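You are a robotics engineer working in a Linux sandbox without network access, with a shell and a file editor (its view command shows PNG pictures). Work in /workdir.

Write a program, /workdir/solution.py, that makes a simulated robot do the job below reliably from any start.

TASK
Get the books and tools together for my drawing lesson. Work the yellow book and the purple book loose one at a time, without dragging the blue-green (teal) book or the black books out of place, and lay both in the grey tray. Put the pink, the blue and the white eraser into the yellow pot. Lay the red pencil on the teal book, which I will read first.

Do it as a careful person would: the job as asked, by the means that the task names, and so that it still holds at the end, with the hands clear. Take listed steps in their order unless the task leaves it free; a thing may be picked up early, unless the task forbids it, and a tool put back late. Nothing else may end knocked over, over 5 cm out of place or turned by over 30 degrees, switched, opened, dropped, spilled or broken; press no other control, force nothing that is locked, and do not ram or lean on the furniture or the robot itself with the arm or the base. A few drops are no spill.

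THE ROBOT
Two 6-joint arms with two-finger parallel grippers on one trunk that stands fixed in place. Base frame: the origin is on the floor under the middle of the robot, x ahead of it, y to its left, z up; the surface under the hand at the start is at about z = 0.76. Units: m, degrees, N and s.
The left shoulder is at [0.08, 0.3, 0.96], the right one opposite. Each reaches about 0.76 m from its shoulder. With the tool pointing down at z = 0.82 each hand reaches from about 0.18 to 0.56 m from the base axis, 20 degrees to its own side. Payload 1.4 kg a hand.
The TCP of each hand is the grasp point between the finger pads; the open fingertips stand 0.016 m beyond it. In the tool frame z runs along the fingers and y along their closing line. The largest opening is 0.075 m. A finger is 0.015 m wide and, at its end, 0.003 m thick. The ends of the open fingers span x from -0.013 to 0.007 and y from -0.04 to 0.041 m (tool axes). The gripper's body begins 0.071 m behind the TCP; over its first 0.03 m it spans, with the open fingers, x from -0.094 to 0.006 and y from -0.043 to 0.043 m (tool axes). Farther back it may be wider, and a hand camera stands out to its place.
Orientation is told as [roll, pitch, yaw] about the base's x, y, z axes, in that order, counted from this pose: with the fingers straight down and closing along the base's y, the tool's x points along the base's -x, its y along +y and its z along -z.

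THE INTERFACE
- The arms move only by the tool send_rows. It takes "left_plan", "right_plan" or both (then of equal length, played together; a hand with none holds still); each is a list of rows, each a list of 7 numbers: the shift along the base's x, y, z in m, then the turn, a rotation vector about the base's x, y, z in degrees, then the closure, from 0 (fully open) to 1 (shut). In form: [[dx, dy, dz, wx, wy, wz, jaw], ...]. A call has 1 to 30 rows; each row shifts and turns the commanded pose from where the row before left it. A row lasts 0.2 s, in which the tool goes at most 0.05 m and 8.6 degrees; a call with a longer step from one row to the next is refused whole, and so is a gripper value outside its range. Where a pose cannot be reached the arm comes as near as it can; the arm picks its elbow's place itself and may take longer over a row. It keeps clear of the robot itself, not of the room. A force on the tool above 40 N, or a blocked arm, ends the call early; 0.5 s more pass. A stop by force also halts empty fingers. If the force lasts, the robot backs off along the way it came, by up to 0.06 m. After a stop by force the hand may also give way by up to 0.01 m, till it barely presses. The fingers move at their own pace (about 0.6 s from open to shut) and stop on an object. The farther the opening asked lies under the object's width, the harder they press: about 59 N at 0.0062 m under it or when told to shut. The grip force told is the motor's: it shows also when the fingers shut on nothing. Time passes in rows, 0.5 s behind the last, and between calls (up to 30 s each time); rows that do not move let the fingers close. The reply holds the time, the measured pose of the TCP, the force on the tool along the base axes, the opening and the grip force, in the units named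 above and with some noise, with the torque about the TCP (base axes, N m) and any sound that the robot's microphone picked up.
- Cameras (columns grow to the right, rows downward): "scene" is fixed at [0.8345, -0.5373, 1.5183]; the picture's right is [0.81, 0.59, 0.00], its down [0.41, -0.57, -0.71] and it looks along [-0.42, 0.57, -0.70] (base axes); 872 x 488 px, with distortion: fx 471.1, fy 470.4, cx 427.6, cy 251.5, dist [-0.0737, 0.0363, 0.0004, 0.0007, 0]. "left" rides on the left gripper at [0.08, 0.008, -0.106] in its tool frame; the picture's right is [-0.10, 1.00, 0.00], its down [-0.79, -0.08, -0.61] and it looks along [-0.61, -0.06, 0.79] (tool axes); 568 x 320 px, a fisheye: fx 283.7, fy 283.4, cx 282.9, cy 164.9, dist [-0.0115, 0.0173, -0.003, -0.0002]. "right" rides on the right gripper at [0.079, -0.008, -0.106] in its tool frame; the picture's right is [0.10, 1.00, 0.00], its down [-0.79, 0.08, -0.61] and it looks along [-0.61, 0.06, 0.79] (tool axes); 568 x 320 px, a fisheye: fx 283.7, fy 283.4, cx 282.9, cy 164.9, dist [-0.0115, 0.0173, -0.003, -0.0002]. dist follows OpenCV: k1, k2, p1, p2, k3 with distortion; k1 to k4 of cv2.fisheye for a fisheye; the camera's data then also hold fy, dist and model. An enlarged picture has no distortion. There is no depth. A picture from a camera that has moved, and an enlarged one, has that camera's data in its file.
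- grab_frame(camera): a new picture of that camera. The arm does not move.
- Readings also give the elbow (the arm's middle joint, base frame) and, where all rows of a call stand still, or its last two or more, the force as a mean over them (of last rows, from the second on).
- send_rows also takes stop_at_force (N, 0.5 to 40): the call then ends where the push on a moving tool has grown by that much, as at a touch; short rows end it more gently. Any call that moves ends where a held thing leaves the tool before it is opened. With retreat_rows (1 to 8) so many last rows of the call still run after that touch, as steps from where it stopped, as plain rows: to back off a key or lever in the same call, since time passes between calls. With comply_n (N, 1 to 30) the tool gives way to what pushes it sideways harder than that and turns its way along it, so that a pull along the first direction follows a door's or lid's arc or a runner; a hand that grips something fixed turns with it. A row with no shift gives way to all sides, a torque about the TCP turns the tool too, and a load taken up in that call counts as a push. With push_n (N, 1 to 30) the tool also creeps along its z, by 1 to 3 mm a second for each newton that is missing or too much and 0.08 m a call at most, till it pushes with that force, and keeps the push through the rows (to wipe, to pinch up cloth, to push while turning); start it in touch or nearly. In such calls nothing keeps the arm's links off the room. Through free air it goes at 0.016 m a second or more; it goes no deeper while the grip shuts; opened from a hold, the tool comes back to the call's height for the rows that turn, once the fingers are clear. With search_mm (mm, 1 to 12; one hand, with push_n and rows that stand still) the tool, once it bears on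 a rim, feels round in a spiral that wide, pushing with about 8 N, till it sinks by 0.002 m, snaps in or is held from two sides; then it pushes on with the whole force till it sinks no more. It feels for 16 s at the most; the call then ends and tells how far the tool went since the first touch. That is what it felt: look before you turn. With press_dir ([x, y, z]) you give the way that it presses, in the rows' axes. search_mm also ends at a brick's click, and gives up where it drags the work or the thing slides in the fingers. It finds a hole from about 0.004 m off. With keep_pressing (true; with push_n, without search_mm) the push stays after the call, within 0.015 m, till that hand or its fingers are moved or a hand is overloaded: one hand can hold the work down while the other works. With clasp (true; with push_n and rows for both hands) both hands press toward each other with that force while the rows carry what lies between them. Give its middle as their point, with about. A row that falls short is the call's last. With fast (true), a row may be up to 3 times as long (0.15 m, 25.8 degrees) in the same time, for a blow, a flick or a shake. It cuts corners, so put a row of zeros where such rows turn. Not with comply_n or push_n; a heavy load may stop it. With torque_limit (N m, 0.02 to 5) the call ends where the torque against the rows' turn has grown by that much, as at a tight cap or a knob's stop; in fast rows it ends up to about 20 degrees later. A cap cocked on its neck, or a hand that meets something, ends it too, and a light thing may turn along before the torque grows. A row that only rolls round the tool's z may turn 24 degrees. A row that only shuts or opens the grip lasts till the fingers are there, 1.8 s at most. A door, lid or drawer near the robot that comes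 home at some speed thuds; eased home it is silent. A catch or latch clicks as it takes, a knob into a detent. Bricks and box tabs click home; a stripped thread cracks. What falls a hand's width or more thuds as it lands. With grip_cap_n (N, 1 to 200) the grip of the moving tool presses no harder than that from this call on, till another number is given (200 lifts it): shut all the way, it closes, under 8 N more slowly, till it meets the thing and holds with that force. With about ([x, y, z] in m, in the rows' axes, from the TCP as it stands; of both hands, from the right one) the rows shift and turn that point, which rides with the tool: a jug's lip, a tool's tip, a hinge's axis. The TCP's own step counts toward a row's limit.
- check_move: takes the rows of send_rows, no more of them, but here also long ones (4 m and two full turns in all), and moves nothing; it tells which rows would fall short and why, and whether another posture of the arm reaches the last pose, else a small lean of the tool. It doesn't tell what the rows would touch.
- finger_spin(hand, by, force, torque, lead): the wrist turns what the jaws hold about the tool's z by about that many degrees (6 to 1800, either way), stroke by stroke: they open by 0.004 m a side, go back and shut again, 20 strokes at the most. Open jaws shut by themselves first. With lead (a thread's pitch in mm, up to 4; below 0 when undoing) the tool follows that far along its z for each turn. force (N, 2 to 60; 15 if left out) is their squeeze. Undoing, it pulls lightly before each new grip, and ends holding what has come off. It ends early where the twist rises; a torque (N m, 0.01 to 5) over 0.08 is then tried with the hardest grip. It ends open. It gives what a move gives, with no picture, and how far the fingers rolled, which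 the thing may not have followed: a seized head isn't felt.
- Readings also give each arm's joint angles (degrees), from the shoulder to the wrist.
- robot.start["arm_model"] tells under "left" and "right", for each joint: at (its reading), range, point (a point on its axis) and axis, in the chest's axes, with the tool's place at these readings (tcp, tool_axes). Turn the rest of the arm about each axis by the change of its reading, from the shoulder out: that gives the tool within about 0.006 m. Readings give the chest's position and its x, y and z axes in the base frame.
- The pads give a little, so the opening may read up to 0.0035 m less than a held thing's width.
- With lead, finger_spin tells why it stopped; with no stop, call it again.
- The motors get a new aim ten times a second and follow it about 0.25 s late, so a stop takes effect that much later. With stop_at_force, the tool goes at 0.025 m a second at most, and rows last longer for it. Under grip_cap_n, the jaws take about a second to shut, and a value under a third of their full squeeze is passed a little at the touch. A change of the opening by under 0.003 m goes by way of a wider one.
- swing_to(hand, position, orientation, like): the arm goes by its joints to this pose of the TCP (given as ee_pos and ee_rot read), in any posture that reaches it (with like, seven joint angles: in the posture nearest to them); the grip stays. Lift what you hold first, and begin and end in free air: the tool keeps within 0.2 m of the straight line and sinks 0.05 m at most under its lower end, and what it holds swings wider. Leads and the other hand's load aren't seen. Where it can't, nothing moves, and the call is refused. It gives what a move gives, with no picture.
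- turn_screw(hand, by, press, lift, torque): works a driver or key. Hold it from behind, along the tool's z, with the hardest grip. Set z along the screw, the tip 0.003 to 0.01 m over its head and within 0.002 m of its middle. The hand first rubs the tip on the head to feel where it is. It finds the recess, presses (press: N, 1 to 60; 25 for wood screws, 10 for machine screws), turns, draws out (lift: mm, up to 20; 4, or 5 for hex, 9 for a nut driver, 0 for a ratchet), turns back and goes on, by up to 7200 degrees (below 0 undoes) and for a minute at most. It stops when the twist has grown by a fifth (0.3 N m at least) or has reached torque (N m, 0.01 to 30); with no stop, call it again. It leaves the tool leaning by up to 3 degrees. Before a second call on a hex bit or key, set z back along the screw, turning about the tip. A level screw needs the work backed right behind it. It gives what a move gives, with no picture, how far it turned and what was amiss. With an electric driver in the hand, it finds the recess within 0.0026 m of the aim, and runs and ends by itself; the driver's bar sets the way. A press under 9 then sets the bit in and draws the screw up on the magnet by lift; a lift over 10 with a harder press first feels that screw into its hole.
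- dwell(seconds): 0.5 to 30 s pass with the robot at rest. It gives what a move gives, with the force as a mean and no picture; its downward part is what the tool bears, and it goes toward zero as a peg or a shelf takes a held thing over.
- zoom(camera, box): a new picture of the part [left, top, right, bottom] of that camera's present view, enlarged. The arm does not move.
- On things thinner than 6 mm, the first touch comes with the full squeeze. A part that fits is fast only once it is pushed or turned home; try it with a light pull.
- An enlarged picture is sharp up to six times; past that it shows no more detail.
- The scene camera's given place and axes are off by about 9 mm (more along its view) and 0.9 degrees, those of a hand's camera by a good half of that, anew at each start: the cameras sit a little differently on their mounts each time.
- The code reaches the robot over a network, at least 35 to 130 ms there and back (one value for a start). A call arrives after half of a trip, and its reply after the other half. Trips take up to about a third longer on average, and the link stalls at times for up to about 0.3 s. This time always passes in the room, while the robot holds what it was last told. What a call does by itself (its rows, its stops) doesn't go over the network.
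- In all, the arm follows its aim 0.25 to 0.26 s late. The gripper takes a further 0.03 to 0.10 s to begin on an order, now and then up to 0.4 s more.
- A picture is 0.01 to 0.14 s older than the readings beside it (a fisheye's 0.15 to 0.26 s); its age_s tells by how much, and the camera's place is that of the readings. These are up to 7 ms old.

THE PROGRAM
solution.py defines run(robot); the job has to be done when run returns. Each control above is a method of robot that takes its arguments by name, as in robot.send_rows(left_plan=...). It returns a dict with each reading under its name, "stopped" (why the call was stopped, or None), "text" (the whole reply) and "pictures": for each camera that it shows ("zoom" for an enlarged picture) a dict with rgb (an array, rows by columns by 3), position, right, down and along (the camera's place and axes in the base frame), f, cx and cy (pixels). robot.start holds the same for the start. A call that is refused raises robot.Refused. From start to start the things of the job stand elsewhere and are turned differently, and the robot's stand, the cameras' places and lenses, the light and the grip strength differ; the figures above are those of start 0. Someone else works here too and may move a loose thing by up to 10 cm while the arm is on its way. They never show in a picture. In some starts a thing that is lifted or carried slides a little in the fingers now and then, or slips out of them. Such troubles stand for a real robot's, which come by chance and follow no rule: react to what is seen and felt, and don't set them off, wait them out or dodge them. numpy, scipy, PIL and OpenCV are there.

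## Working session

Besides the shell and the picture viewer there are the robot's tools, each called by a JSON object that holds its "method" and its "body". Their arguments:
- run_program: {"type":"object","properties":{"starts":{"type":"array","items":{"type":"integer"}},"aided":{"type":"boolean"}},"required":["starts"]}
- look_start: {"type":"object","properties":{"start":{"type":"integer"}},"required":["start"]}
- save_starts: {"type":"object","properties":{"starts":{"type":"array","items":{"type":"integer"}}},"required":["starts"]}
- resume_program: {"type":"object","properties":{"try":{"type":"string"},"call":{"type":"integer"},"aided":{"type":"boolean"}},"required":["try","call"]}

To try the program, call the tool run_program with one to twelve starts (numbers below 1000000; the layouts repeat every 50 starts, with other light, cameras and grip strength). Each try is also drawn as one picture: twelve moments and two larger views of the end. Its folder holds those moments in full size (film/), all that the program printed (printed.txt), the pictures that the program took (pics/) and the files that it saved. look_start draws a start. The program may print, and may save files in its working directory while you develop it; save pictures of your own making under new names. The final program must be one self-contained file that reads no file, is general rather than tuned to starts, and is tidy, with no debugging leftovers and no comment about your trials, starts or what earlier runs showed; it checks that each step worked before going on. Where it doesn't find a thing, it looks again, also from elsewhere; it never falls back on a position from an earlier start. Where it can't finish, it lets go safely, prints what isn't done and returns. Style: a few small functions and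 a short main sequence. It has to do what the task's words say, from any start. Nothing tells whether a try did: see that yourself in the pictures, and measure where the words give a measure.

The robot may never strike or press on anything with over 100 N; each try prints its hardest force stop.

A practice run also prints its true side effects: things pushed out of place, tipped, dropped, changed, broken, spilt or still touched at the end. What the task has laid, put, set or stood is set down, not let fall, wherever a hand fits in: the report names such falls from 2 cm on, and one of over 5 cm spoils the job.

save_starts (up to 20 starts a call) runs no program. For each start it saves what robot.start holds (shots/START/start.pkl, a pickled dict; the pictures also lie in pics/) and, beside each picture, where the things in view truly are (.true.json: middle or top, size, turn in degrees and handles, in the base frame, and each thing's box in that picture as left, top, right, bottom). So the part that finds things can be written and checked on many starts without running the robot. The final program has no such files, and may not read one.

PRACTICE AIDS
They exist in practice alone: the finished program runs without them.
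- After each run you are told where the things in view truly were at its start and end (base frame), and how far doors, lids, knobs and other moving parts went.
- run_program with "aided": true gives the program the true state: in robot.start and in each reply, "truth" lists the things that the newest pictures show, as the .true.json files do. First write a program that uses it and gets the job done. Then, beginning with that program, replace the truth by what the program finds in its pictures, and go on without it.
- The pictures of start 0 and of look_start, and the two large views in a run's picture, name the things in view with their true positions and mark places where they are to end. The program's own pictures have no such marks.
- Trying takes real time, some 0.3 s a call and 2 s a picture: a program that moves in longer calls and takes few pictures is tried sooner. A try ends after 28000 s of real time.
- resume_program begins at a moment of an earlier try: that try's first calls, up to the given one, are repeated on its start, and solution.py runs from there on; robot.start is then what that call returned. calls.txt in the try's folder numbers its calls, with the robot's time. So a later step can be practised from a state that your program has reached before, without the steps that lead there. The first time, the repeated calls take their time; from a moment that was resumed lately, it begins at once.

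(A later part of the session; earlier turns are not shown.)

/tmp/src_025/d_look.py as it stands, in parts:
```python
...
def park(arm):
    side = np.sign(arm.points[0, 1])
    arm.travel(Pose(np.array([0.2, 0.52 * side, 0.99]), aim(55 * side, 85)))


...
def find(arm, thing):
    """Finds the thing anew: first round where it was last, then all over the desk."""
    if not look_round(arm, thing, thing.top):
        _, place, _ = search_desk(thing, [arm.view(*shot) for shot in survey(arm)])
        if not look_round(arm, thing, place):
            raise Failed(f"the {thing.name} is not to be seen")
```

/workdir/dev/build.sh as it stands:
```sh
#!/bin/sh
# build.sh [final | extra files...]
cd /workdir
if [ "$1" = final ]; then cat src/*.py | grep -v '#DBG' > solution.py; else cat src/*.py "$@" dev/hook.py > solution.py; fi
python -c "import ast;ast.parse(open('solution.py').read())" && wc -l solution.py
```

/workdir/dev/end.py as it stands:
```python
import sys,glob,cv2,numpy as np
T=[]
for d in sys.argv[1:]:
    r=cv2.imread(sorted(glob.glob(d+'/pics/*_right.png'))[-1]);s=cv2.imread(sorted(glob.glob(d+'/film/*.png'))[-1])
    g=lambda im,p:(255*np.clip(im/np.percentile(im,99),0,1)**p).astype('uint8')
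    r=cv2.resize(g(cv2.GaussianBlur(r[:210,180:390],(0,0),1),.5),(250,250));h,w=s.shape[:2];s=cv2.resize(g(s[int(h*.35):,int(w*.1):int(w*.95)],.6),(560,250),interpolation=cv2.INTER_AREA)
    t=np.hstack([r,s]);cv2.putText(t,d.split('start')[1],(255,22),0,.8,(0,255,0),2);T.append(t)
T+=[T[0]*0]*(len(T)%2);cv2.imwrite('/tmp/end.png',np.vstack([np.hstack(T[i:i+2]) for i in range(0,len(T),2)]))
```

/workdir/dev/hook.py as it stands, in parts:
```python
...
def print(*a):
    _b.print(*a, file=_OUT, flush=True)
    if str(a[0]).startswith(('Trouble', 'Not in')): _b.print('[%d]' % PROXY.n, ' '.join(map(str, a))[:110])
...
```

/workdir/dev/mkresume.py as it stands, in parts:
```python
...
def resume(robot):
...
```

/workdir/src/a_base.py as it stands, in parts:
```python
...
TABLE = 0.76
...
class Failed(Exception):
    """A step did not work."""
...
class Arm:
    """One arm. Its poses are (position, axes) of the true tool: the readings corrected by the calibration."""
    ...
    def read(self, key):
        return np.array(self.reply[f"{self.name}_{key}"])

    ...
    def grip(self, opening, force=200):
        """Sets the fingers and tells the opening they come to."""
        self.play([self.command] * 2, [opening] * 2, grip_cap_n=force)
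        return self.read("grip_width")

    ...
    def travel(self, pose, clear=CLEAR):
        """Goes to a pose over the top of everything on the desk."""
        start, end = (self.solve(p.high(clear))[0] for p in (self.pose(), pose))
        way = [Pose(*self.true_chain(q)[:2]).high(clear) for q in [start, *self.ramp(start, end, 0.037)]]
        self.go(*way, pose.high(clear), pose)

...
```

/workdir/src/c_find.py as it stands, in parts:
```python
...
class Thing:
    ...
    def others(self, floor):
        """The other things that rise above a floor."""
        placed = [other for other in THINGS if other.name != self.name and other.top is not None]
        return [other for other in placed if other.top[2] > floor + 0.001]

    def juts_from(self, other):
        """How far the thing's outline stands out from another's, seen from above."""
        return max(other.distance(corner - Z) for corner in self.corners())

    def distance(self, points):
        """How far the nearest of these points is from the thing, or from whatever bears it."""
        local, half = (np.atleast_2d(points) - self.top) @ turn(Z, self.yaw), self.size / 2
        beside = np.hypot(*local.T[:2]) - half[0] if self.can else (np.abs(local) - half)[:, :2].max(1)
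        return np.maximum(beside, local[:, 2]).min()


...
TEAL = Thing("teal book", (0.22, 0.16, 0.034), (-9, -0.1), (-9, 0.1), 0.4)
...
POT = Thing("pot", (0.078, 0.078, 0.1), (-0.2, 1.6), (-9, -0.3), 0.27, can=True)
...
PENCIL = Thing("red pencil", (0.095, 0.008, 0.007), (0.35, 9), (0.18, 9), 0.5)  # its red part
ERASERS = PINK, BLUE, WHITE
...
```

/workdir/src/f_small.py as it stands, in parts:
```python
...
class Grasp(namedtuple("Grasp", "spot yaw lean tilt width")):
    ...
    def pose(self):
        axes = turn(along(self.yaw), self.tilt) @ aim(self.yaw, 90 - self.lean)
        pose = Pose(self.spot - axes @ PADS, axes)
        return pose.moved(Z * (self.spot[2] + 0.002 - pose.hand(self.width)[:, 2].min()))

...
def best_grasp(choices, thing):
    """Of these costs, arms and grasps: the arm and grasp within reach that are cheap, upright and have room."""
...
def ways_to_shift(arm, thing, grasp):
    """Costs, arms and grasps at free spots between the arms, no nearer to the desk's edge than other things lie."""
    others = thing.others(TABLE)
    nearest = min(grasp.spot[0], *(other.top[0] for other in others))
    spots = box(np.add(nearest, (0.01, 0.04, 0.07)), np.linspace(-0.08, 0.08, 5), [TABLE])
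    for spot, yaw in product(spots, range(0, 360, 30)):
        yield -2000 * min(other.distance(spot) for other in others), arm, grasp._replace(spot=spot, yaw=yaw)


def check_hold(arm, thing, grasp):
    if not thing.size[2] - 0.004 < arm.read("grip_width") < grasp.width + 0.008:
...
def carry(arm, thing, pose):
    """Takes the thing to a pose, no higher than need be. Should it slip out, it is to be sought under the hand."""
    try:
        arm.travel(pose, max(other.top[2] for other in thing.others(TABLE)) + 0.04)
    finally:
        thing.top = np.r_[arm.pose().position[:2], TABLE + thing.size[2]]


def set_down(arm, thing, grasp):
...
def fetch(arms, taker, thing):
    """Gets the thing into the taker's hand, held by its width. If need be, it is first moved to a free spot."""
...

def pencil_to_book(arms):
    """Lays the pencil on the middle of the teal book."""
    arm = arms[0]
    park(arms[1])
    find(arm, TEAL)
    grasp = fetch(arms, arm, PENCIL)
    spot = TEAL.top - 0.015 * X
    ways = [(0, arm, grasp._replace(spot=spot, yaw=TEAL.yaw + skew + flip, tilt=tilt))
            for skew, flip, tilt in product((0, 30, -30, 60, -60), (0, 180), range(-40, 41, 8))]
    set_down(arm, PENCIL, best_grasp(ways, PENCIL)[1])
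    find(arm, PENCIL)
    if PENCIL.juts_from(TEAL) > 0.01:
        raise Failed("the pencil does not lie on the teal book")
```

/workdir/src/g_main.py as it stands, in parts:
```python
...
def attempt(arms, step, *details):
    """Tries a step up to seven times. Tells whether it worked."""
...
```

{"method": "run_program", "body": {"starts": [200,204,206,209,210,213,215,216,218,219,220,223]}}

```text
start 200: the program ran to its end; ended at 589 s after 333 calls; force stops 0; side effects: none; picture: runs/031_start200/film.png
truly, at the start (base frame, m): book middle [0.57, 0.272, 0.913], turned 5.0 degrees; drawing tray middle [0.62, -0.05, 0.792], turned 0.0 degrees; book middle [0.59, 0.272, 0.879], turned 5.0 degrees; big eraser middle [0.33, 0.046, 0.766], turned -16.0 degrees; pencil pot middle [0.399, -0.067, 0.81], turned 50.0 degrees; eraser middle [0.392, -0.332, 0.766], turned 15.0 degrees; small eraser middle [0.373, -0.264, 0.765], turned 102.0 degrees; two B pencil middle [0.338, 0.145, 0.764], turned 162.0 degrees; book middle [0.61, 0.28, 0.845], turned 5.0 degrees; book middle [0.63, 0.276, 0.811], turned 5.0 degrees; book middle [0.63, 0.28, 0.777], turned 5.0 degrees; soft pencil middle [0.645, -0.335, 0.764], turned 3.0 degrees; hard pencil middle [0.65, -0.3, 0.764], turned -8.0 degrees; shavings drawer middle [0.716, -0.465, 0.781], slid to 0.0 (shut 0.0, open 0.05); sharpener crank middle [0.72, -0.534, 0.819], turned to 0.0 degrees (shut 0.0, open 360.0)
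truly, at the end (base frame, m): book middle [0.662, -0.033, 0.781], turned -174.0 degrees; drawing tray middle [0.621, -0.05, 0.792], turned 0.0 degrees; book middle [0.659, -0.04, 0.815], turned -176.0 degrees; pencil pot middle [0.399, -0.067, 0.81], turned 51.0 degrees; eraser middle [0.409, -0.065, 0.795], turned 38.0 degrees; two B pencil middle [0.6, 0.281, 0.866], turned 60.0 degrees; book middle [0.61, 0.28, 0.845], turned 4.0 degrees
truly, parts that move: shavings drawer slides from 0 (shut) to 50 (open) mm: 0 at the start, 0 to 0 on the way, 0 at the end; sharpener crank turns from 0 (shut) to 360 (open) degrees: 0 at the start, 0 to 0 on the way, 0 at the end; eraser drawer slides from 0 (shut) to 320 (open) mm: 0 at the start, 0 to 0 on the way, 0 at the end; instrument drawer slides from 0 (shut) to 320 (open) mm: 0 at the start, 0 to 0 on the way, 0 at the end
Trouble: the pink eraser is not in the fingers
Not in its place: nothing

start 204: the program ran to its end; ended at 1064 s after 607 calls; force stops 0; side effects: none; picture: runs/031_start204/film.png
truly, at the start (base frame, m): book middle [0.62, 0.172, 0.913], turned 5.0 degrees; drawing tray middle [0.65, -0.175, 0.792], turned 179.0 degrees; book middle [0.64, 0.172, 0.879], turned 5.0 degrees; big eraser middle [0.502, 0.075, 0.766], turned -58.0 degrees; pencil pot middle [0.431, -0.199, 0.81], turned 142.0 degrees; eraser middle [0.517, -0.427, 0.766], turned -177.0 degrees; small eraser middle [0.426, -0.438, 0.765], turned -29.0 degrees; two B pencil middle [0.402, -0.072, 0.764], turned 19.0 degrees; book middle [0.66, 0.18, 0.845], turned 5.0 degrees; book middle [0.68, 0.176, 0.811], turned 5.0 degrees; book middle [0.68, 0.18, 0.777], turned 5.0 degrees; hard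 pencil middle [0.7, -0.4, 0.764], turned -8.0 degrees; soft pencil middle [0.695, -0.435, 0.764], turned 3.0 degrees
truly, at the end (base frame, m): book middle [0.675, -0.172, 0.781], turned 177.0 degrees; drawing tray middle [0.65, -0.175, 0.792], turned 179.0 degrees; book middle [0.683, -0.174, 0.815], turned 177.0 degrees; pencil pot middle [0.431, -0.199, 0.81], turned 142.0 degrees; two B pencil middle [0.649, 0.175, 0.866], turned 90.0 degrees; book middle [0.66, 0.18, 0.845], turned -16.0 degrees
truly, parts that move: eraser drawer slides from 0 (shut) to 320 (open) mm: 0 at the start, 0 to 0 on the way, 0 at the end; instrument drawer slides from 0 (shut) to 320 (open) mm: 0 at the start, 0 to 0 on the way, 0 at the end; lamp head turns from -25 (shut) to 20 (open) degrees: 0 at the start, 0 to 0 on the way, 0 at the end; lamp switch turns from -10 (shut) to 10 (open) degrees: 10 at the start, 10 to 10 on the way, 10 at the end; shavings drawer slides from 0 (shut) to 50 (open) mm: 0 at the start, 0 to 0 on the way, 0 at the end; sharpener crank turns from 0 (shut) to 360 (open) degrees: 0 at the start, 0 to 0 on the way, 0 at the end; pencil drawer slides from 0 (shut) to 320 (open) mm: 0 at the start, 0 to 0 on the way, 0 at the end
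Trouble: stopped in row 1 (left hand): the held thing left the tool; the commanded pose is now the measured one
Trouble: the red pencil is not to be seen
Trouble: the red pencil is not to be seen
Trouble: the red pencil is not to be seen
Trouble: the red pencil is not to be seen
Trouble: the red pencil is not to be seen
Trouble: the red pencil is not to be seen
Not in its place: red pencil

start 206: the program ran to its end; ended at 571 s after 327 calls; force stops 0; side effects: none; picture: runs/031_start206/film.png
truly, at the start (base frame, m): book middle [0.57, 0.222, 0.913], turned 5.0 degrees; drawing tray middle [0.62, -0.1, 0.792], turned 0.0 degrees; book middle [0.59, 0.222, 0.879], turned 5.0 degrees; big eraser middle [0.424, -0.049, 0.766], turned 116.0 degrees; pencil pot middle [0.418, -0.148, 0.81], turned -16.0 degrees; eraser middle [0.429, -0.321, 0.766], turned -46.0 degrees; small eraser middle [0.313, -0.294, 0.765], turned 120.0 degrees; two B pencil middle [0.355, 0.042, 0.764], turned 140.0 degrees; book middle [0.61, 0.23, 0.845], turned 5.0 degrees; book middle [0.63, 0.226, 0.811], turned 5.0 degrees; book middle [0.63, 0.23, 0.777], turned 5.0 degrees; hard pencil middle [0.65, -0.35, 0.764], turned -8.0 degrees; soft pencil middle [0.645, -0.385, 0.764], turned 3.0 degrees; shavings drawer middle [0.716, -0.515, 0.781], slid to 0.0 (shut 0.0, open 0.05); sharpener crank middle [0.72, -0.584, 0.819], turned to 0.0 degrees (shut 0.0, open 360.0)
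truly, at the end (base frame, m): book middle [0.654, -0.095, 0.781], turned -169.0 degrees; drawing tray middle [0.62, -0.1, 0.792], turned 0.0 degrees; book middle [0.654, -0.093, 0.815], turned -168.0 degrees; pencil pot middle [0.415, -0.15, 0.81], turned -18.0 degrees; two B pencil middle [0.596, 0.23, 0.866], turned 60.0 degrees; book middle [0.61, 0.23, 0.845], turned 4.0 degrees
truly, parts that move: shavings drawer slides from 0 (shut) to 50 (open) mm: 0 at the start, 0 to 0 on the way, 0 at the end; sharpener crank turns from 0 (shut) to 360 (open) degrees: 0 at the start, 0 to 0 on the way, 0 at the end; eraser drawer slides from 0 (shut) to 320 (open) mm: 0 at the start, 0 to 0 on the way, 0 at the end; instrument drawer slides from 0 (shut) to 320 (open) mm: 0 at the start, 0 to 0 on the way, 0 at the end; lamp head turns from -25 (shut) to 20 (open) degrees: 0 at the start, 0 to 0 on the way, 0 at the end; lamp switch turns from -10 (shut) to 10 (open) degrees: 10 at the start, 10 to 10 on the way, 10 at the end; pencil drawer slides from 0 (shut) to 320 (open) mm: 0 at the start, 0 to 0 on the way, 0 at the end
Trouble: the pink eraser is not in the fingers
Not in its place: nothing

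start 209: the program ran to its end; ended at 545 s after 303 calls; force stops 0; side effects: none; picture: runs/031_start209/film.png
truly, at the start (base frame, m): book middle [0.57, 0.272, 0.913], turned 5.0 degrees; drawing tray middle [0.62, -0.05, 0.792], turned 0.0 degrees; book middle [0.59, 0.272, 0.879], turned 5.0 degrees; big eraser middle [0.448, 0.115, 0.766], turned -59.0 degrees; pencil pot middle [0.432, -0.162, 0.81], turned 82.0 degrees; eraser middle [0.462, -0.297, 0.766], turned 101.0 degrees; small eraser middle [0.334, -0.367, 0.765], turned 151.0 degrees; two B pencil middle [0.332, 0.03, 0.764], turned -146.0 degrees; book middle [0.61, 0.28, 0.845], turned 5.0 degrees; book middle [0.63, 0.276, 0.811], turned 5.0 degrees; book middle [0.63, 0.28, 0.777], turned 5.0 degrees; soft pencil middle [0.645, -0.335, 0.764], turned 3.0 degrees; hard pencil middle [0.65, -0.3, 0.764], turned -8.0 degrees; shavings drawer middle [0.716, -0.465, 0.781], slid to 0.0 (shut 0.0, open 0.05); sharpener crank middle [0.72, -0.534, 0.819], turned to 0.0 degrees (shut 0.0, open 360.0)
truly, at the end (base frame, m): book middle [0.656, -0.042, 0.781], turned -175.0 degrees; drawing tray middle [0.62, -0.05, 0.792], turned 0.0 degrees; book middle [0.653, -0.045, 0.815], turned -177.0 degrees; pencil pot middle [0.432, -0.162, 0.81], turned 82.0 degrees; two B pencil middle [0.6, 0.281, 0.866], turned 60.0 degrees; book middle [0.61, 0.28, 0.845], turned 4.0 degrees
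truly, parts that move: shavings drawer slides from 0 (shut) to 50 (open) mm: 0 at the start, 0 to 0 on the way, 0 at the end; sharpener crank turns from 0 (shut) to 360 (open) degrees: 0 at the start, 0 to 0 on the way, 0 at the end; eraser drawer slides from 0 (shut) to 320 (open) mm: 0 at the start, 0 to 0 on the way, 0 at the end; instrument drawer slides from 0 (shut) to 320 (open) mm: 0 at the start, 0 to 0 on the way, 0 at the end; lamp head turns from -25 (shut) to 20 (open) degrees: 0 at the start, 0 to 0 on the way, 0 at the end
Not in its place: nothing

start 210: the program ran to its end; ended at 532 s after 299 calls; force stops 0; side effects: none; picture: runs/031_start210/film.png
truly, at the start (base frame, m): book middle [0.57, 0.272, 0.913], turned 5.0 degrees; drawing tray middle [0.62, -0.05, 0.792], turned 0.0 degrees; book middle [0.59, 0.272, 0.879], turned 5.0 degrees; big eraser middle [0.426, -0.048, 0.766], turned 174.0 degrees; pencil pot middle [0.429, -0.176, 0.81], turned -175.0 degrees; eraser middle [0.463, -0.293, 0.766], turned -145.0 degrees; small eraser middle [0.344, -0.164, 0.765], turned -110.0 degrees; two B pencil middle [0.385, 0.078, 0.764], turned -115.0 degrees; book middle [0.61, 0.28, 0.845], turned 5.0 degrees; book middle [0.63, 0.276, 0.811], turned 5.0 degrees; book middle [0.63, 0.28, 0.777], turned 5.0 degrees; soft pencil middle [0.645, -0.335, 0.764], turned 3.0 degrees; hard pencil middle [0.65, -0.3, 0.764], turned -8.0 degrees; shavings drawer middle [0.716, -0.465, 0.781], slid to 0.0 (shut 0.0, open 0.05); sharpener crank middle [0.72, -0.534, 0.819], turned to 0.0 degrees (shut 0.0, open 360.0)
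truly, at the end (base frame, m): book middle [0.656, -0.049, 0.781], turned -175.0 degrees; drawing tray middle [0.62, -0.05, 0.792], turned 0.0 degrees; book middle [0.648, -0.049, 0.815], turned -173.0 degrees; pencil pot middle [0.429, -0.176, 0.81], turned -175.0 degrees; two B pencil middle [0.595, 0.282, 0.866], turned 119.0 degrees; book middle [0.61, 0.28, 0.845], turned 4.0 degrees
truly, parts that move: shavings drawer slides from 0 (shut) to 50 (open) mm: 0 at the start, 0 to 0 on the way, 0 at the end; sharpener crank turns from 0 (shut) to 360 (open) degrees: 0 at the start, 0 to 0 on the way, 0 at the end; eraser drawer slides from 0 (shut) to 320 (open) mm: 0 at the start, 0 to 0 on the way, 0 at the end; instrument drawer slides from 0 (shut) to 320 (open) mm: 0 at the start, 0 to 0 on the way, 0 at the end; lamp head turns from -25 (shut) to 20 (open) degrees: 0 at the start, 0 to 0 on the way, 0 at the end
Not in its place: nothing

start 213: the program ran to its end; ended at 542 s after 299 calls; force stops 0; side effects: none; picture: runs/031_start213/film.png
truly, at the start (base frame, m): book middle [0.57, 0.272, 0.913], turned 5.0 degrees; drawing tray middle [0.62, -0.05, 0.792], turned 0.0 degrees; book middle [0.59, 0.272, 0.879], turned 5.0 degrees; big eraser middle [0.317, 0.016, 0.766], turned 115.0 degrees; pencil pot middle [0.422, -0.186, 0.81], turned -95.0 degrees; eraser middle [0.561, -0.258, 0.766], turned 3.0 degrees; small eraser middle [0.308, -0.294, 0.765], turned -16.0 degrees; two B pencil middle [0.399, 0.052, 0.764], turned -94.0 degrees; book middle [0.61, 0.28, 0.845], turned 5.0 degrees; book middle [0.63, 0.276, 0.811], turned 5.0 degrees; book middle [0.63, 0.28, 0.777], turned 5.0 degrees; soft pencil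 middle [0.645, -0.335, 0.764], turned 3.0 degrees; hard pencil middle [0.65, -0.3, 0.764], turned -8.0 degrees; shavings drawer middle [0.716, -0.465, 0.781], slid to 0.0 (shut 0.0, open 0.05)
truly, at the end (base frame, m): book middle [0.65, -0.043, 0.781], turned -151.0 degrees; drawing tray middle [0.62, -0.05, 0.792], turned 0.0 degrees; book middle [0.651, -0.031, 0.815], turned -148.0 degrees; pencil pot middle [0.423, -0.186, 0.81], turned -95.0 degrees; eraser middle [0.43, -0.207, 0.787], turned 20.0 degrees; two B pencil middle [0.6, 0.278, 0.866], turned 120.0 degrees; book middle [0.61, 0.28, 0.845], turned 4.0 degrees
truly, parts that move: shavings drawer slides from 0 (shut) to 50 (open) mm: 0 at the start, 0 to 0 on the way, 0 at the end; eraser drawer slides from 0 (shut) to 320 (open) mm: 0 at the start, 0 to 0 on the way, 0 at the end; sharpener crank turns from 0 (shut) to 360 (open) degrees: 0 at the start, 0 to 0 on the way, 0 at the end; instrument drawer slides from 0 (shut) to 320 (open) mm: 0 at the start, 0 to 0 on the way, 0 at the end; pencil drawer slides from 0 (shut) to 320 (open) mm: 0 at the start, 0 to 0 on the way, 0 at the end
Not in its place: nothing

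start 215: the program ran to its end; ended at 529 s after 303 calls; force stops 0; side effects: none; picture: runs/031_start215/film.png
truly, at the start (base frame, m): book middle [0.57, 0.172, 0.913], turned 5.0 degrees; drawing tray middle [0.62, -0.15, 0.792], turned 0.0 degrees; book middle [0.59, 0.172, 0.879], turned 5.0 degrees; big eraser middle [0.312, -0.101, 0.766], turned 77.0 degrees; pencil pot middle [0.36, -0.236, 0.81], turned 7.0 degrees; eraser middle [0.38, -0.371, 0.766], turned 46.0 degrees; small eraser middle [0.465, -0.393, 0.765], turned -30.0 degrees; two B pencil middle [0.353, 0.08, 0.764], turned 27.0 degrees; book middle [0.61, 0.18, 0.845], turned 5.0 degrees; book middle [0.63, 0.176, 0.811], turned 5.0 degrees; book middle [0.63, 0.18, 0.777], turned 5.0 degrees; hard pencil middle [0.65, -0.4, 0.764], turned -8.0 degrees; soft pencil middle [0.645, -0.435, 0.764], turned 3.0 degrees; shavings drawer middle [0.716, -0.565, 0.781], slid to 0.0 (shut 0.0, open 0.05)
truly, at the end (base frame, m): book middle [0.652, -0.143, 0.781], turned -155.0 degrees; drawing tray middle [0.62, -0.15, 0.792], turned 0.0 degrees; book middle [0.639, -0.146, 0.815], turned -8.0 degrees; pencil pot middle [0.361, -0.236, 0.81], turned 7.0 degrees; two B pencil middle [0.594, 0.181, 0.866], turned -119.0 degrees; book middle [0.61, 0.18, 0.845], turned 4.0 degrees
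truly, parts that move: shavings drawer slides from 0 (shut) to 50 (open) mm: 0 at the start, 0 to 0 on the way, 0 at the end; eraser drawer slides from 0 (shut) to 320 (open) mm: 0 at the start, 0 to 0 on the way, 0 at the end; instrument drawer slides from 0 (shut) to 320 (open) mm: 0 at the start, 0 to 0 on the way, 0 at the end; lamp switch turns from -10 (shut) to 10 (open) degrees: 10 at the start, 10 to 10 on the way, 10 at the end; lamp head turns from -25 (shut) to 20 (open) degrees: 0 at the start, 0 to 0 on the way, 0 at the end; pencil drawer slides from 0 (shut) to 320 (open) mm: 0 at the start, 0 to 0 on the way, 0 at the end; sharpener crank turns from 0 (shut) to 360 (open) degrees: 0 at the start, 0 to 0 on the way, 0 at the end
Not in its place: nothing

start 216: the program ran to its end; ended at 572 s after 324 calls; force stops 0; side effects: none; picture: runs/031_start216/film.png
truly, at the start (base frame, m): book middle [0.57, 0.172, 0.913], turned 5.0 degrees; drawing tray middle [0.62, -0.15, 0.792], turned 0.0 degrees; book middle [0.59, 0.172, 0.879], turned 5.0 degrees; big eraser middle [0.43, 0.057, 0.766], turned 117.0 degrees; pencil pot middle [0.418, -0.199, 0.81], turned 9.0 degrees; eraser middle [0.37, -0.4, 0.766], turned 161.0 degrees; small eraser middle [0.44, -0.431, 0.765], turned 132.0 degrees; two B pencil middle [0.337, -0.101, 0.764], turned -149.0 degrees; book middle [0.61, 0.18, 0.845], turned 5.0 degrees; book middle [0.63, 0.176, 0.811], turned 5.0 degrees; book middle [0.63, 0.18, 0.777], turned 5.0 degrees; hard pencil middle [0.65, -0.4, 0.764], turned -8.0 degrees; soft pencil middle [0.645, -0.435, 0.764], turned 3.0 degrees; shavings drawer middle [0.716, -0.565, 0.781], slid to 0.0 (shut 0.0, open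 0.05)
truly, at the end (base frame, m): book middle [0.651, -0.14, 0.781], turned -171.0 degrees; drawing tray middle [0.62, -0.15, 0.792], turned 0.0 degrees; book middle [0.643, -0.145, 0.815], turned -174.0 degrees; pencil pot middle [0.418, -0.199, 0.81], turned 9.0 degrees; two B pencil middle [0.596, 0.18, 0.866], turned 60.0 degrees; book middle [0.61, 0.18, 0.845], turned 4.0 degrees
truly, parts that move: shavings drawer slides from 0 (shut) to 50 (open) mm: 0 at the start, 0 to 0 on the way, 0 at the end; eraser drawer slides from 0 (shut) to 320 (open) mm: 0 at the start, 0 to 0 on the way, 0 at the end; instrument drawer slides from 0 (shut) to 320 (open) mm: 0 at the start, 0 to 0 on the way, 0 at the end; lamp head turns from -25 (shut) to 20 (open) degrees: 0 at the start, 0 to 0 on the way, 0 at the end; lamp switch turns from -10 (shut) to 10 (open) degrees: 10 at the start, 10 to 10 on the way, 10 at the end; pencil drawer slides from 0 (shut) to 320 (open) mm: 0 at the start, 0 to 0 on the way, 0 at the end; sharpener crank turns from 0 (shut) to 360 (open) degrees: 0 at the start, 0 to 0 on the way, 0 at the end
Trouble: the blue eraser is not in the fingers
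Not in its place: nothing

start 218: the program ran to its end; ended at 505 s after 293 calls; force stops 0; side effects: none; picture: runs/031_start218/film.png
truly, at the start (base frame, m): book middle [0.52, 0.222, 0.913], turned 5.0 degrees; drawing tray middle [0.57, -0.1, 0.792], turned 0.0 degrees; book middle [0.54, 0.222, 0.879], turned 5.0 degrees; big eraser middle [0.376, 0.003, 0.766], turned -111.0 degrees; pencil pot middle [0.358, -0.136, 0.81], turned -77.0 degrees; eraser middle [0.401, -0.28, 0.766], turned 37.0 degrees; small eraser middle [0.269, -0.267, 0.765], turned -174.0 degrees; two B pencil middle [0.304, 0.068, 0.764], turned -113.0 degrees; book middle [0.56, 0.23, 0.845], turned 5.0 degrees; hard pencil middle [0.6, -0.35, 0.764], turned -8.0 degrees; soft pencil middle [0.595, -0.385, 0.764], turned 3.0 degrees; book middle [0.58, 0.226, 0.811], turned 5.0 degrees; book middle [0.58, 0.23, 0.777], turned 5.0 degrees; shavings drawer middle [0.666, -0.515, 0.781], slid to 0.0 (shut 0.0, open 0.05); sharpener crank middle [0.67, -0.584, 0.819], turned to 0.0 degrees (shut 0.0, open 360.0); colour pencil middle [0.79, -0.285, 0.764], turned 1.0 degrees
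truly, at the end (base frame, m): book middle [0.613, -0.083, 0.781], turned -166.0 degrees; drawing tray middle [0.573, -0.1, 0.792], turned 0.0 degrees; book middle [0.603, -0.089, 0.815], turned -167.0 degrees; pencil pot middle [0.358, -0.136, 0.81], turned -77.0 degrees; two B pencil middle [0.547, 0.228, 0.866], turned -90.0 degrees; book middle [0.56, 0.23, 0.845], turned 4.0 degrees
truly, parts that move: shavings drawer slides from 0 (shut) to 50 (open) mm: 0 at the start, 0 to 0 on the way, 0 at the end; sharpener crank turns from 0 (shut) to 360 (open) degrees: 0 at the start, 0 to 0 on the way, 0 at the end; eraser drawer slides from 0 (shut) to 320 (open) mm: 0 at the start, 0 to 0 on the way, 0 at the end; instrument drawer slides from 0 (shut) to 320 (open) mm: 0 at the start, 0 to 0 on the way, 0 at the end; lamp head turns from -25 (shut) to 20 (open) degrees: 0 at the start, 0 to 0 on the way, 0 at the end; pencil drawer slides from 0 (shut) to 320 (open) mm: 0 at the start, 0 to 0 on the way, 0 at the end
Not in its place: nothing

start 219: the program ran to its end; ended at 530 s after 304 calls; force stops 0; side effects: none; picture: runs/031_start219/film.png
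truly, at the start (base frame, m): book middle [0.57, 0.222, 0.913], turned 5.0 degrees; drawing tray middle [0.62, -0.1, 0.792], turned 0.0 degrees; book middle [0.59, 0.222, 0.879], turned 5.0 degrees; big eraser middle [0.442, 0.112, 0.766], turned -139.0 degrees; pencil pot middle [0.411, -0.142, 0.81], turned -81.0 degrees; eraser middle [0.316, -0.298, 0.766], turned -82.0 degrees; small eraser middle [0.372, -0.391, 0.765], turned 100.0 degrees; two B pencil middle [0.336, -0.069, 0.764], turned -87.0 degrees; book middle [0.61, 0.23, 0.845], turned 5.0 degrees; book middle [0.63, 0.226, 0.811], turned 5.0 degrees; book middle [0.63, 0.23, 0.777], turned 5.0 degrees; hard pencil middle [0.65, -0.35, 0.764], turned -8.0 degrees; soft pencil middle [0.645, -0.385, 0.764], turned 3.0 degrees; shavings drawer middle [0.716, -0.515, 0.781], slid to 0.0 (shut 0.0, open 0.05); sharpener crank middle [0.72, -0.584, 0.819], turned to 0.0 degrees (shut 0.0, open 360.0)
truly, at the end (base frame, m): book middle [0.649, -0.093, 0.781], turned -175.0 degrees; drawing tray middle [0.62, -0.1, 0.792], turned 0.0 degrees; book middle [0.646, -0.096, 0.815], turned -177.0 degrees; pencil pot middle [0.411, -0.142, 0.81], turned -81.0 degrees; two B pencil middle [0.598, 0.228, 0.866], turned -60.0 degrees; book middle [0.61, 0.23, 0.845], turned 4.0 degrees
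truly, parts that move: shavings drawer slides from 0 (shut) to 50 (open) mm: 0 at the start, 0 to 0 on the way, 0 at the end; sharpener crank turns from 0 (shut) to 360 (open) degrees: 0 at the start, 0 to 0 on the way, 0 at the end; eraser drawer slides from 0 (shut) to 320 (open) mm: 0 at the start, 0 to 0 on the way, 0 at the end; instrument drawer slides from 0 (shut) to 320 (open) mm: 0 at the start, 0 to 0 on the way, 0 at the end; lamp head turns from -25 (shut) to 20 (open) degrees: 0 at the start, 0 to 0 on the way, 0 at the end; lamp switch turns from -10 (shut) to 10 (open) degrees: 10 at the start, 10 to 10 on the way, 10 at the end; pencil drawer slides from 0 (shut) to 320 (open) mm: 0 at the start, 0 to 0 on the way, 0 at the end
Not in its place: nothing

start 220: the program ran to its end; ended at 606 s after 345 calls; force stops 0; side effects: none; picture: runs/031_start220/film.png
truly, at the start (base frame, m): book middle [0.57, 0.172, 0.913], turned 5.0 degrees; drawing tray middle [0.62, -0.15, 0.792], turned 0.0 degrees; book middle [0.59, 0.172, 0.879], turned 5.0 degrees; big eraser middle [0.36, -0.057, 0.766], turned 73.0 degrees; pencil pot middle [0.43, -0.157, 0.81], turned -89.0 degrees; eraser middle [0.412, -0.241, 0.766], turned 52.0 degrees; small eraser middle [0.423, -0.422, 0.765], turned 44.0 degrees; two B pencil middle [0.416, 0.044, 0.764], turned 96.0 degrees; book middle [0.61, 0.18, 0.845], turned 5.0 degrees; book middle [0.63, 0.176, 0.811], turned 5.0 degrees; book middle [0.63, 0.18, 0.777], turned 5.0 degrees; hard pencil middle [0.65, -0.4, 0.764], turned -8.0 degrees; soft pencil middle [0.645, -0.435, 0.764], turned 3.0 degrees; shavings drawer middle [0.716, -0.565, 0.781], slid to 0.0 (shut 0.0, open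 0.05)
truly, at the end (base frame, m): book middle [0.662, -0.143, 0.781], turned -174.0 degrees; drawing tray middle [0.621, -0.15, 0.792], turned 0.0 degrees; book middle [0.656, -0.145, 0.815], turned -48.0 degrees; pencil pot middle [0.43, -0.157, 0.81], turned -89.0 degrees; two B pencil middle [0.6, 0.176, 0.866], turned -91.0 degrees; book middle [0.61, 0.18, 0.845], turned 4.0 degrees
truly, parts that move: shavings drawer slides from 0 (shut) to 50 (open) mm: 0 at the start, 0 to 0 on the way, 0 at the end; eraser drawer slides from 0 (shut) to 320 (open) mm: 0 at the start, 0 to 0 on the way, 0 at the end; instrument drawer slides from 0 (shut) to 320 (open) mm: 0 at the start, 0 to 0 on the way, 0 at the end; lamp head turns from -25 (shut) to 20 (open) degrees: 0 at the start, 0 to 0 on the way, 0 at the end; lamp switch turns from -10 (shut) to 10 (open) degrees: 10 at the start, 10 to 10 on the way, 10 at the end; pencil drawer slides from 0 (shut) to 320 (open) mm: 0 at the start, 0 to 0 on the way, 0 at the end; sharpener crank turns from 0 (shut) to 360 (open) degrees: 0 at the start, 0 to 0 on the way, 0 at the end
Trouble: the blue eraser has moved
Trouble: the red pencil is not in the fingers
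Not in its place: nothing

start 223: the program ran to its end; ended at 551 s after 308 calls; force stops 0; side effects: none; picture: runs/031_start223/film.png
truly, at the start (base frame, m): book middle [0.62, 0.222, 0.913], turned 5.0 degrees; drawing tray middle [0.67, -0.1, 0.792], turned 0.0 degrees; book middle [0.64, 0.222, 0.879], turned 5.0 degrees; big eraser middle [0.486, 0.029, 0.766], turned 114.0 degrees; pencil pot middle [0.468, -0.163, 0.81], turned -174.0 degrees; eraser middle [0.366, -0.196, 0.766], turned 21.0 degrees; small eraser middle [0.455, -0.381, 0.765], turned -92.0 degrees; two B pencil middle [0.388, 0.078, 0.764], turned 123.0 degrees; book middle [0.66, 0.23, 0.845], turned 5.0 degrees; book middle [0.68, 0.226, 0.811], turned 5.0 degrees; book middle [0.68, 0.23, 0.777], turned 5.0 degrees; hard pencil middle [0.7, -0.35, 0.764], turned -8.0 degrees; soft pencil middle [0.695, -0.385, 0.764], turned 3.0 degrees; shavings drawer middle [0.766, -0.515, 0.781], slid to 0.0 (shut 0.0, open 0.05)
truly, at the end (base frame, m): book middle [0.707, -0.094, 0.781], turned -176.0 degrees; drawing tray middle [0.67, -0.1, 0.792], turned 0.0 degrees; book middle [0.703, -0.097, 0.815], turned -177.0 degrees; pencil pot middle [0.469, -0.163, 0.81], turned -174.0 degrees; two B pencil middle [0.651, 0.232, 0.866], turned 61.0 degrees; book middle [0.66, 0.23, 0.845], turned 4.0 degrees
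truly, parts that move: shavings drawer slides from 0 (shut) to 50 (open) mm: 0 at the start, 0 to 0 on the way, 0 at the end; eraser drawer slides from 0 (shut) to 320 (open) mm: 0 at the start, 0 to 0 on the way, 0 at the end; instrument drawer slides from 0 (shut) to 320 (open) mm: 0 at the start, 0 to 0 on the way, 0 at the end; lamp switch turns from -10 (shut) to 10 (open) degrees: 10 at the start, 10 to 10 on the way, 10 at the end; sharpener crank turns from 0 (shut) to 360 (open) degrees: 0 at the start, 0 to 0 on the way, 0 at the end
Not in its place: nothing
```

```bash
cd /workdir; python dev/end.py runs/031_start*; ls runs/031_start204/pics | grep left | grep png | tr '\n' ' '; sed -n 275,312p runs/031_start204/calls.txt | tr '\n' ';'
```

```text
000_left.png 005_left.png 008_left.png 012_left.png 016_left.png 020_left.png 023_left.png 027_left.png 031_left.png 034_left.png 086_left.png 089_left.png 106_left.png 109_left.png 143_left.png 147_left.png 161_left.png 164_left.png 306_left.png 309_left.png 312_left.png 317_left.png 338_left.png 341_left.png 344_left.png 348_left.png 351_left.png 354_left.png 357_left.png 360_left.png 363_left.png 366_left.png 370_left.png 373_left.png 376_left.png 379_left.png 382_left.png 385_left.png 392_left.png 395_left.png 398_left.png 401_left.png 404_left.png 408_left.png 411_left.png 414_left.png 417_left.png 420_left.png 423_left.png 426_left.png 429_left.png 433_left.png 436_left.png 439_left.png 447_left.png 450_left.png 454_left.png 457_left.png 460_left.png 463_left.png 466_left.png 469_left.png 472_left.png 475_left.png 478_left.png 482_left.png 485_left.png 488_left.png 491_left.png 494_left.png 502_left.png 505_left.png 508_left.png 511_left.png 514_left.png 517_left.png 520_left.png 523_left.png 526_left.png 529_left.png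 533_left.png 536_left.png 539_left.png 542_left.png 545_left.png 548_left.png 556_left.png 559_left.png 562_left.png 565_left.png 568_left.png 571_left.png 574_left.png 577_left.png 580_left.png 583_left.png 586_left.png 590_left.png 593_left.png 596_left.png 599_left.png 602_left.png 610_left.png 613_left.png 617_left.png 620_left.png 623_left.png 626_left.png 629_left.png 632_left.png 635_left.png 638_left.png 641_left.png 644_left.png 647_left.png 650_left.png 654_left.png 657_left.png 275 498.8 s send_rows;276 499.9 s dwell;277 500.0 s grab_frame;278 502.1 s send_rows;279 503.3 s send_rows;280 505.1 s send_rows;281 506.3 s send_rows;282 507.5 s send_rows;283 508.8 s send_rows;284 511.1 s send_rows;285 513.1 s send_rows;286 513.6 s check_move;287 517.7 s send_rows;288 518.5 s send_rows;289 519.6 s dwell;290 520.4 s swing_to;291 522.4 s send_rows;292 527.7 s send_rows;293 529.6 s send_rows;294 531.4 s send_rows;295 535.9 s send_rows;296 537.0 s dwell;297 537.1 s grab_frame;298 540.0 s send_rows;299 541.1 s dwell;300 541.2 s grab_frame;301 544.4 s send_rows;302 545.5 s dwell;303 545.6 s grab_frame;304 548.9 s send_rows;305 550.0 s dwell;306 550.1 s grab_frame;307 554.5 s send_rows;308 555.6 s dwell;309 555.8 s grab_frame;310 559.6 s send_rows;311 560.7 s dwell;312 560.8 s grab_frame;
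```

View /tmp/end.png

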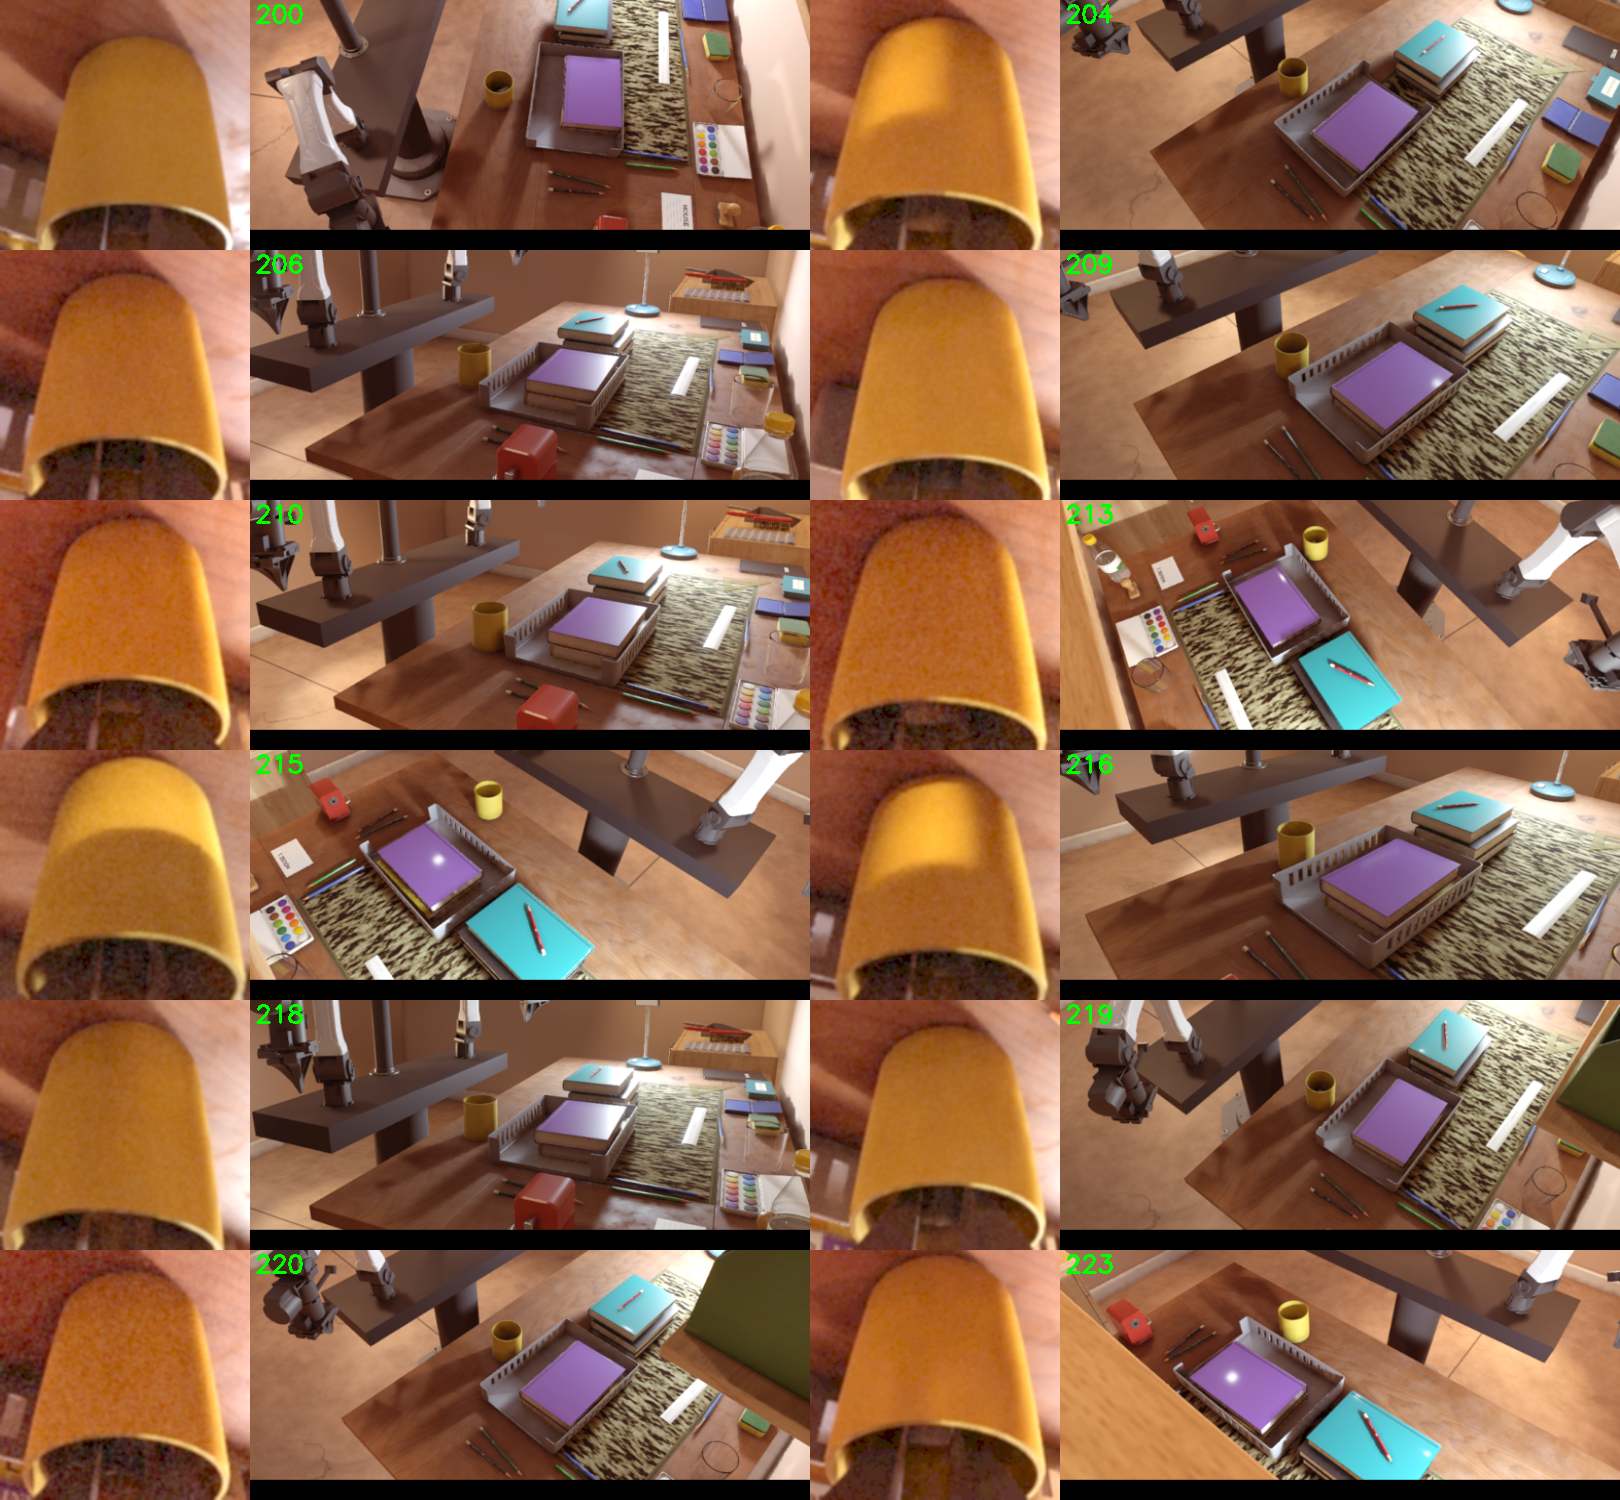

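```bash
cd /workdir && python - <<'E'
s=open('src/f_small.py').read()
s=s.replace('''    try:
        arm.travel(pose, max(other.top[2] for other in thing.others(TABLE)) + 0.04)
    finally:
        thing.top = np.r_[arm.pose().position[:2], TABLE + thing.size[2]]
''','''    others = thing.others(TABLE)
    try:
        arm.travel(pose, max(other.top[2] for other in others) + 0.04)
    finally:
        hand = arm.pose().position
        floor = TEAL.top[2] if TEAL in others and TEAL.distance(hand - Z) < 0 else TABLE
        thing.top = np.r_[hand[:2], floor + thing.size[2]]
''')
s=s[:s.index("def pencil_to_book")]+'''def pencil_on_book():
    return PENCIL.top[2] > TEAL.top[2] and PENCIL.juts_from(TEAL) < 0.01


def pencil_to_book(arms):
    """Lays the pencil on the middle of the teal book."""
    arm = arms[0]
    park(arms[1])
    find(arm, TEAL)
    if not pencil_on_book():
        grasp = fetch(arms, arm, PENCIL)
        ways = [(0, arm, grasp._replace(spot=TEAL.top - 0.015 * X, yaw=TEAL.yaw + skew + flip, tilt=tilt))
                for skew, flip, tilt in product((0, 30, -30, 60, -60), (0, 180), range(-40, 41, 8))]
        set_down(arm, PENCIL, best_grasp(ways, PENCIL)[1])
    find(arm, PENCIL)
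    if not pencil_on_book():
        raise Failed("the pencil does not lie on the teal book")
'''
open('src/f_small.py','w').write(s)
E
tail -22 runs/028_start189/out.txt | cut -c1-150
```

```text
   [299] touch 8 -0.5 rows 3 w 0.0380 f [-0.2, -0.4, 5.7]
   [300] down [-2.  1.  0.] rows 3 w 0.0380 f [2.8, -0.5, 2.2]
   [302] picked rows 7 w 0.0195 f [1.5, -1.0, -2.3] | white eraser [0.362, -0.376, 0.819] [0.812, 0.826]
   [305] seen pot 0.40 [ 0.388 -0.199  0.86 ] 0 err [3. 0. 0.]
   [310] deep [-0. -0. 31.] rows 7 w 0.0195 f [1.0, -0.4, 1.5] | white eraser [0.385, -0.201, 0.828] [0.813, 0.844]
   wall 0.5
   [315] out rows 10 w 0.0000 f [0.2, -0.3, -2.9] | white eraser [0.381, -0.18, 0.779] [0.765, 0.794] | blue eraser [0.401, -0.212, 0.782] [0.772, 0.7
   [322] seen teal book 0.72 [0.608 0.18  0.862] 90.3 err [-2. -0.  0.]
   [325] seen red pencil 0.74 [ 0.325 -0.035  0.767] 65.9 err [-5. -3.  0.]
   grasp left [ 0.325 -0.035  0.76 ] [ 65.94  -10.      0.      0.008] room 0.069
   [329] seen red pencil 0.66 [ 0.329 -0.035  0.767] 65.9 err [-1. -3.  0.]
   [332] touch 4 -0.5 rows 6 w 0.0260 f [1.8, 0.2, 4.0]
   [333] touch 8 -0.4 rows 3 w 0.0260 f [0.2, 0.6, 6.2]
   [334] down [-1. -0. -0.] rows 3 w 0.0260 f [-0.4, 1.1, 1.6]
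   [336] picked rows 7 w 0.0068 f [-0.7, -0.7, -2.5] | red pencil [0.326, -0.028, 0.815] [0.811, 0.819]
   grasp left [0.593 0.18  0.862] [ 90.284 -10.     -8.      0.008] room 1.000
   [341] touch 4 -0.0 rows 6 w 0.0068 f [4.3, 0.2, 1.6] | red pencil [0.594, 0.181, 0.871] [0.866, 0.876]
   [342] set [-0. -0.  1.] rows 3 w 0.0068 f [3.4, 0.0, -0.8]
   [344] left it rows 7 w 0.0198 f [-14.2, -0.2, -3.0] | red pencil [0.594, 0.181, 0.866] [0.862, 0.869]
   [347] seen red pencil 0.83 [0.589 0.18  0.869] 90.1 err [-5. -1.  0.]
Not in its place: nothing
cpu 39
```

```bash
cd /workdir && python dev/mkresume.py runs/028_start189 315 && cat >> /tmp/resume.py <<'E'

_td = Arm.touch_down; _once = []
def _slip(self, near, pose):
    if pose.position[2] > .84 and not _once:
        _once.append(1); self.grip(.02); raise Failed("simulated slip")
    _td(self, near, pose)
Arm.touch_down = _slip
def run(robot):
    arms = resume(robot)
    for e in ERASERS: e.top = np.r_[POT.top[:2], e.top[2]]
    print("Not in", not attempt(arms, pencil_to_book))
    attempt(arms, stand_clear)
E
dev/build.sh /tmp/resume.py
```

```text
1061 solution.py
```

{"method": "resume_program", "body": {"try": "028_start189", "call": 315, "aided": true}}

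```text
start 189: the program ran to its end; ended at 630 s after 38 calls; force stops 0; side effects: none; picture: runs/032_start189/film.png
truly, at the start (base frame, m): book middle [0.57, 0.172, 0.913], turned 5.0 degrees; drawing tray middle [0.674, -0.129, 0.792], turned 84.0 degrees; book middle [0.59, 0.172, 0.879], turned 5.0 degrees; big eraser middle [0.434, 0.007, 0.766], turned -109.0 degrees; pencil pot middle [0.385, -0.199, 0.81], turned 52.0 degrees; eraser middle [0.378, -0.305, 0.766], turned -16.0 degrees; small eraser middle [0.354, -0.411, 0.765], turned -106.0 degrees; two B pencil middle [0.33, -0.032, 0.764], turned 66.0 degrees; book middle [0.61, 0.18, 0.845], turned 5.0 degrees; book middle [0.63, 0.176, 0.811], turned 5.0 degrees; book middle [0.63, 0.18, 0.777], turned 5.0 degrees; hard pencil middle [0.65, -0.4, 0.764], turned -8.0 degrees; soft pencil middle [0.645, -0.435, 0.764], turned 3.0 degrees; shavings drawer middle [0.716, -0.565, 0.781], slid to 0.0 (shut 0.0, open 0.05)
truly, at the end (base frame, m): book middle [0.712, -0.134, 0.781], turned -142.0 degrees; drawing tray middle [0.674, -0.129, 0.792], turned 84.0 degrees; book middle [0.724, -0.12, 0.815], turned -157.0 degrees; pencil pot middle [0.385, -0.199, 0.81], turned 52.0 degrees; two B pencil middle [0.599, 0.184, 0.866], turned 91.0 degrees; book middle [0.61, 0.18, 0.845], turned 4.0 degrees
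truly, parts that move: shavings drawer slides from 0 (shut) to 50 (open) mm: 0 at the start, 0 to 0 on the way, 0 at the end; lamp head turns from -25 (shut) to 20 (open) degrees: 0 at the start, 0 to 0 on the way, 0 at the end; lamp switch turns from -10 (shut) to 10 (open) degrees: 10 at the start, 10 to 10 on the way, 10 at the end; sharpener crank turns from 0 (shut) to 360 (open) degrees: 0 at the start, 0 to 0 on the way, 0 at the end
[24] Trouble: simulated slip
[36] Not in False
```

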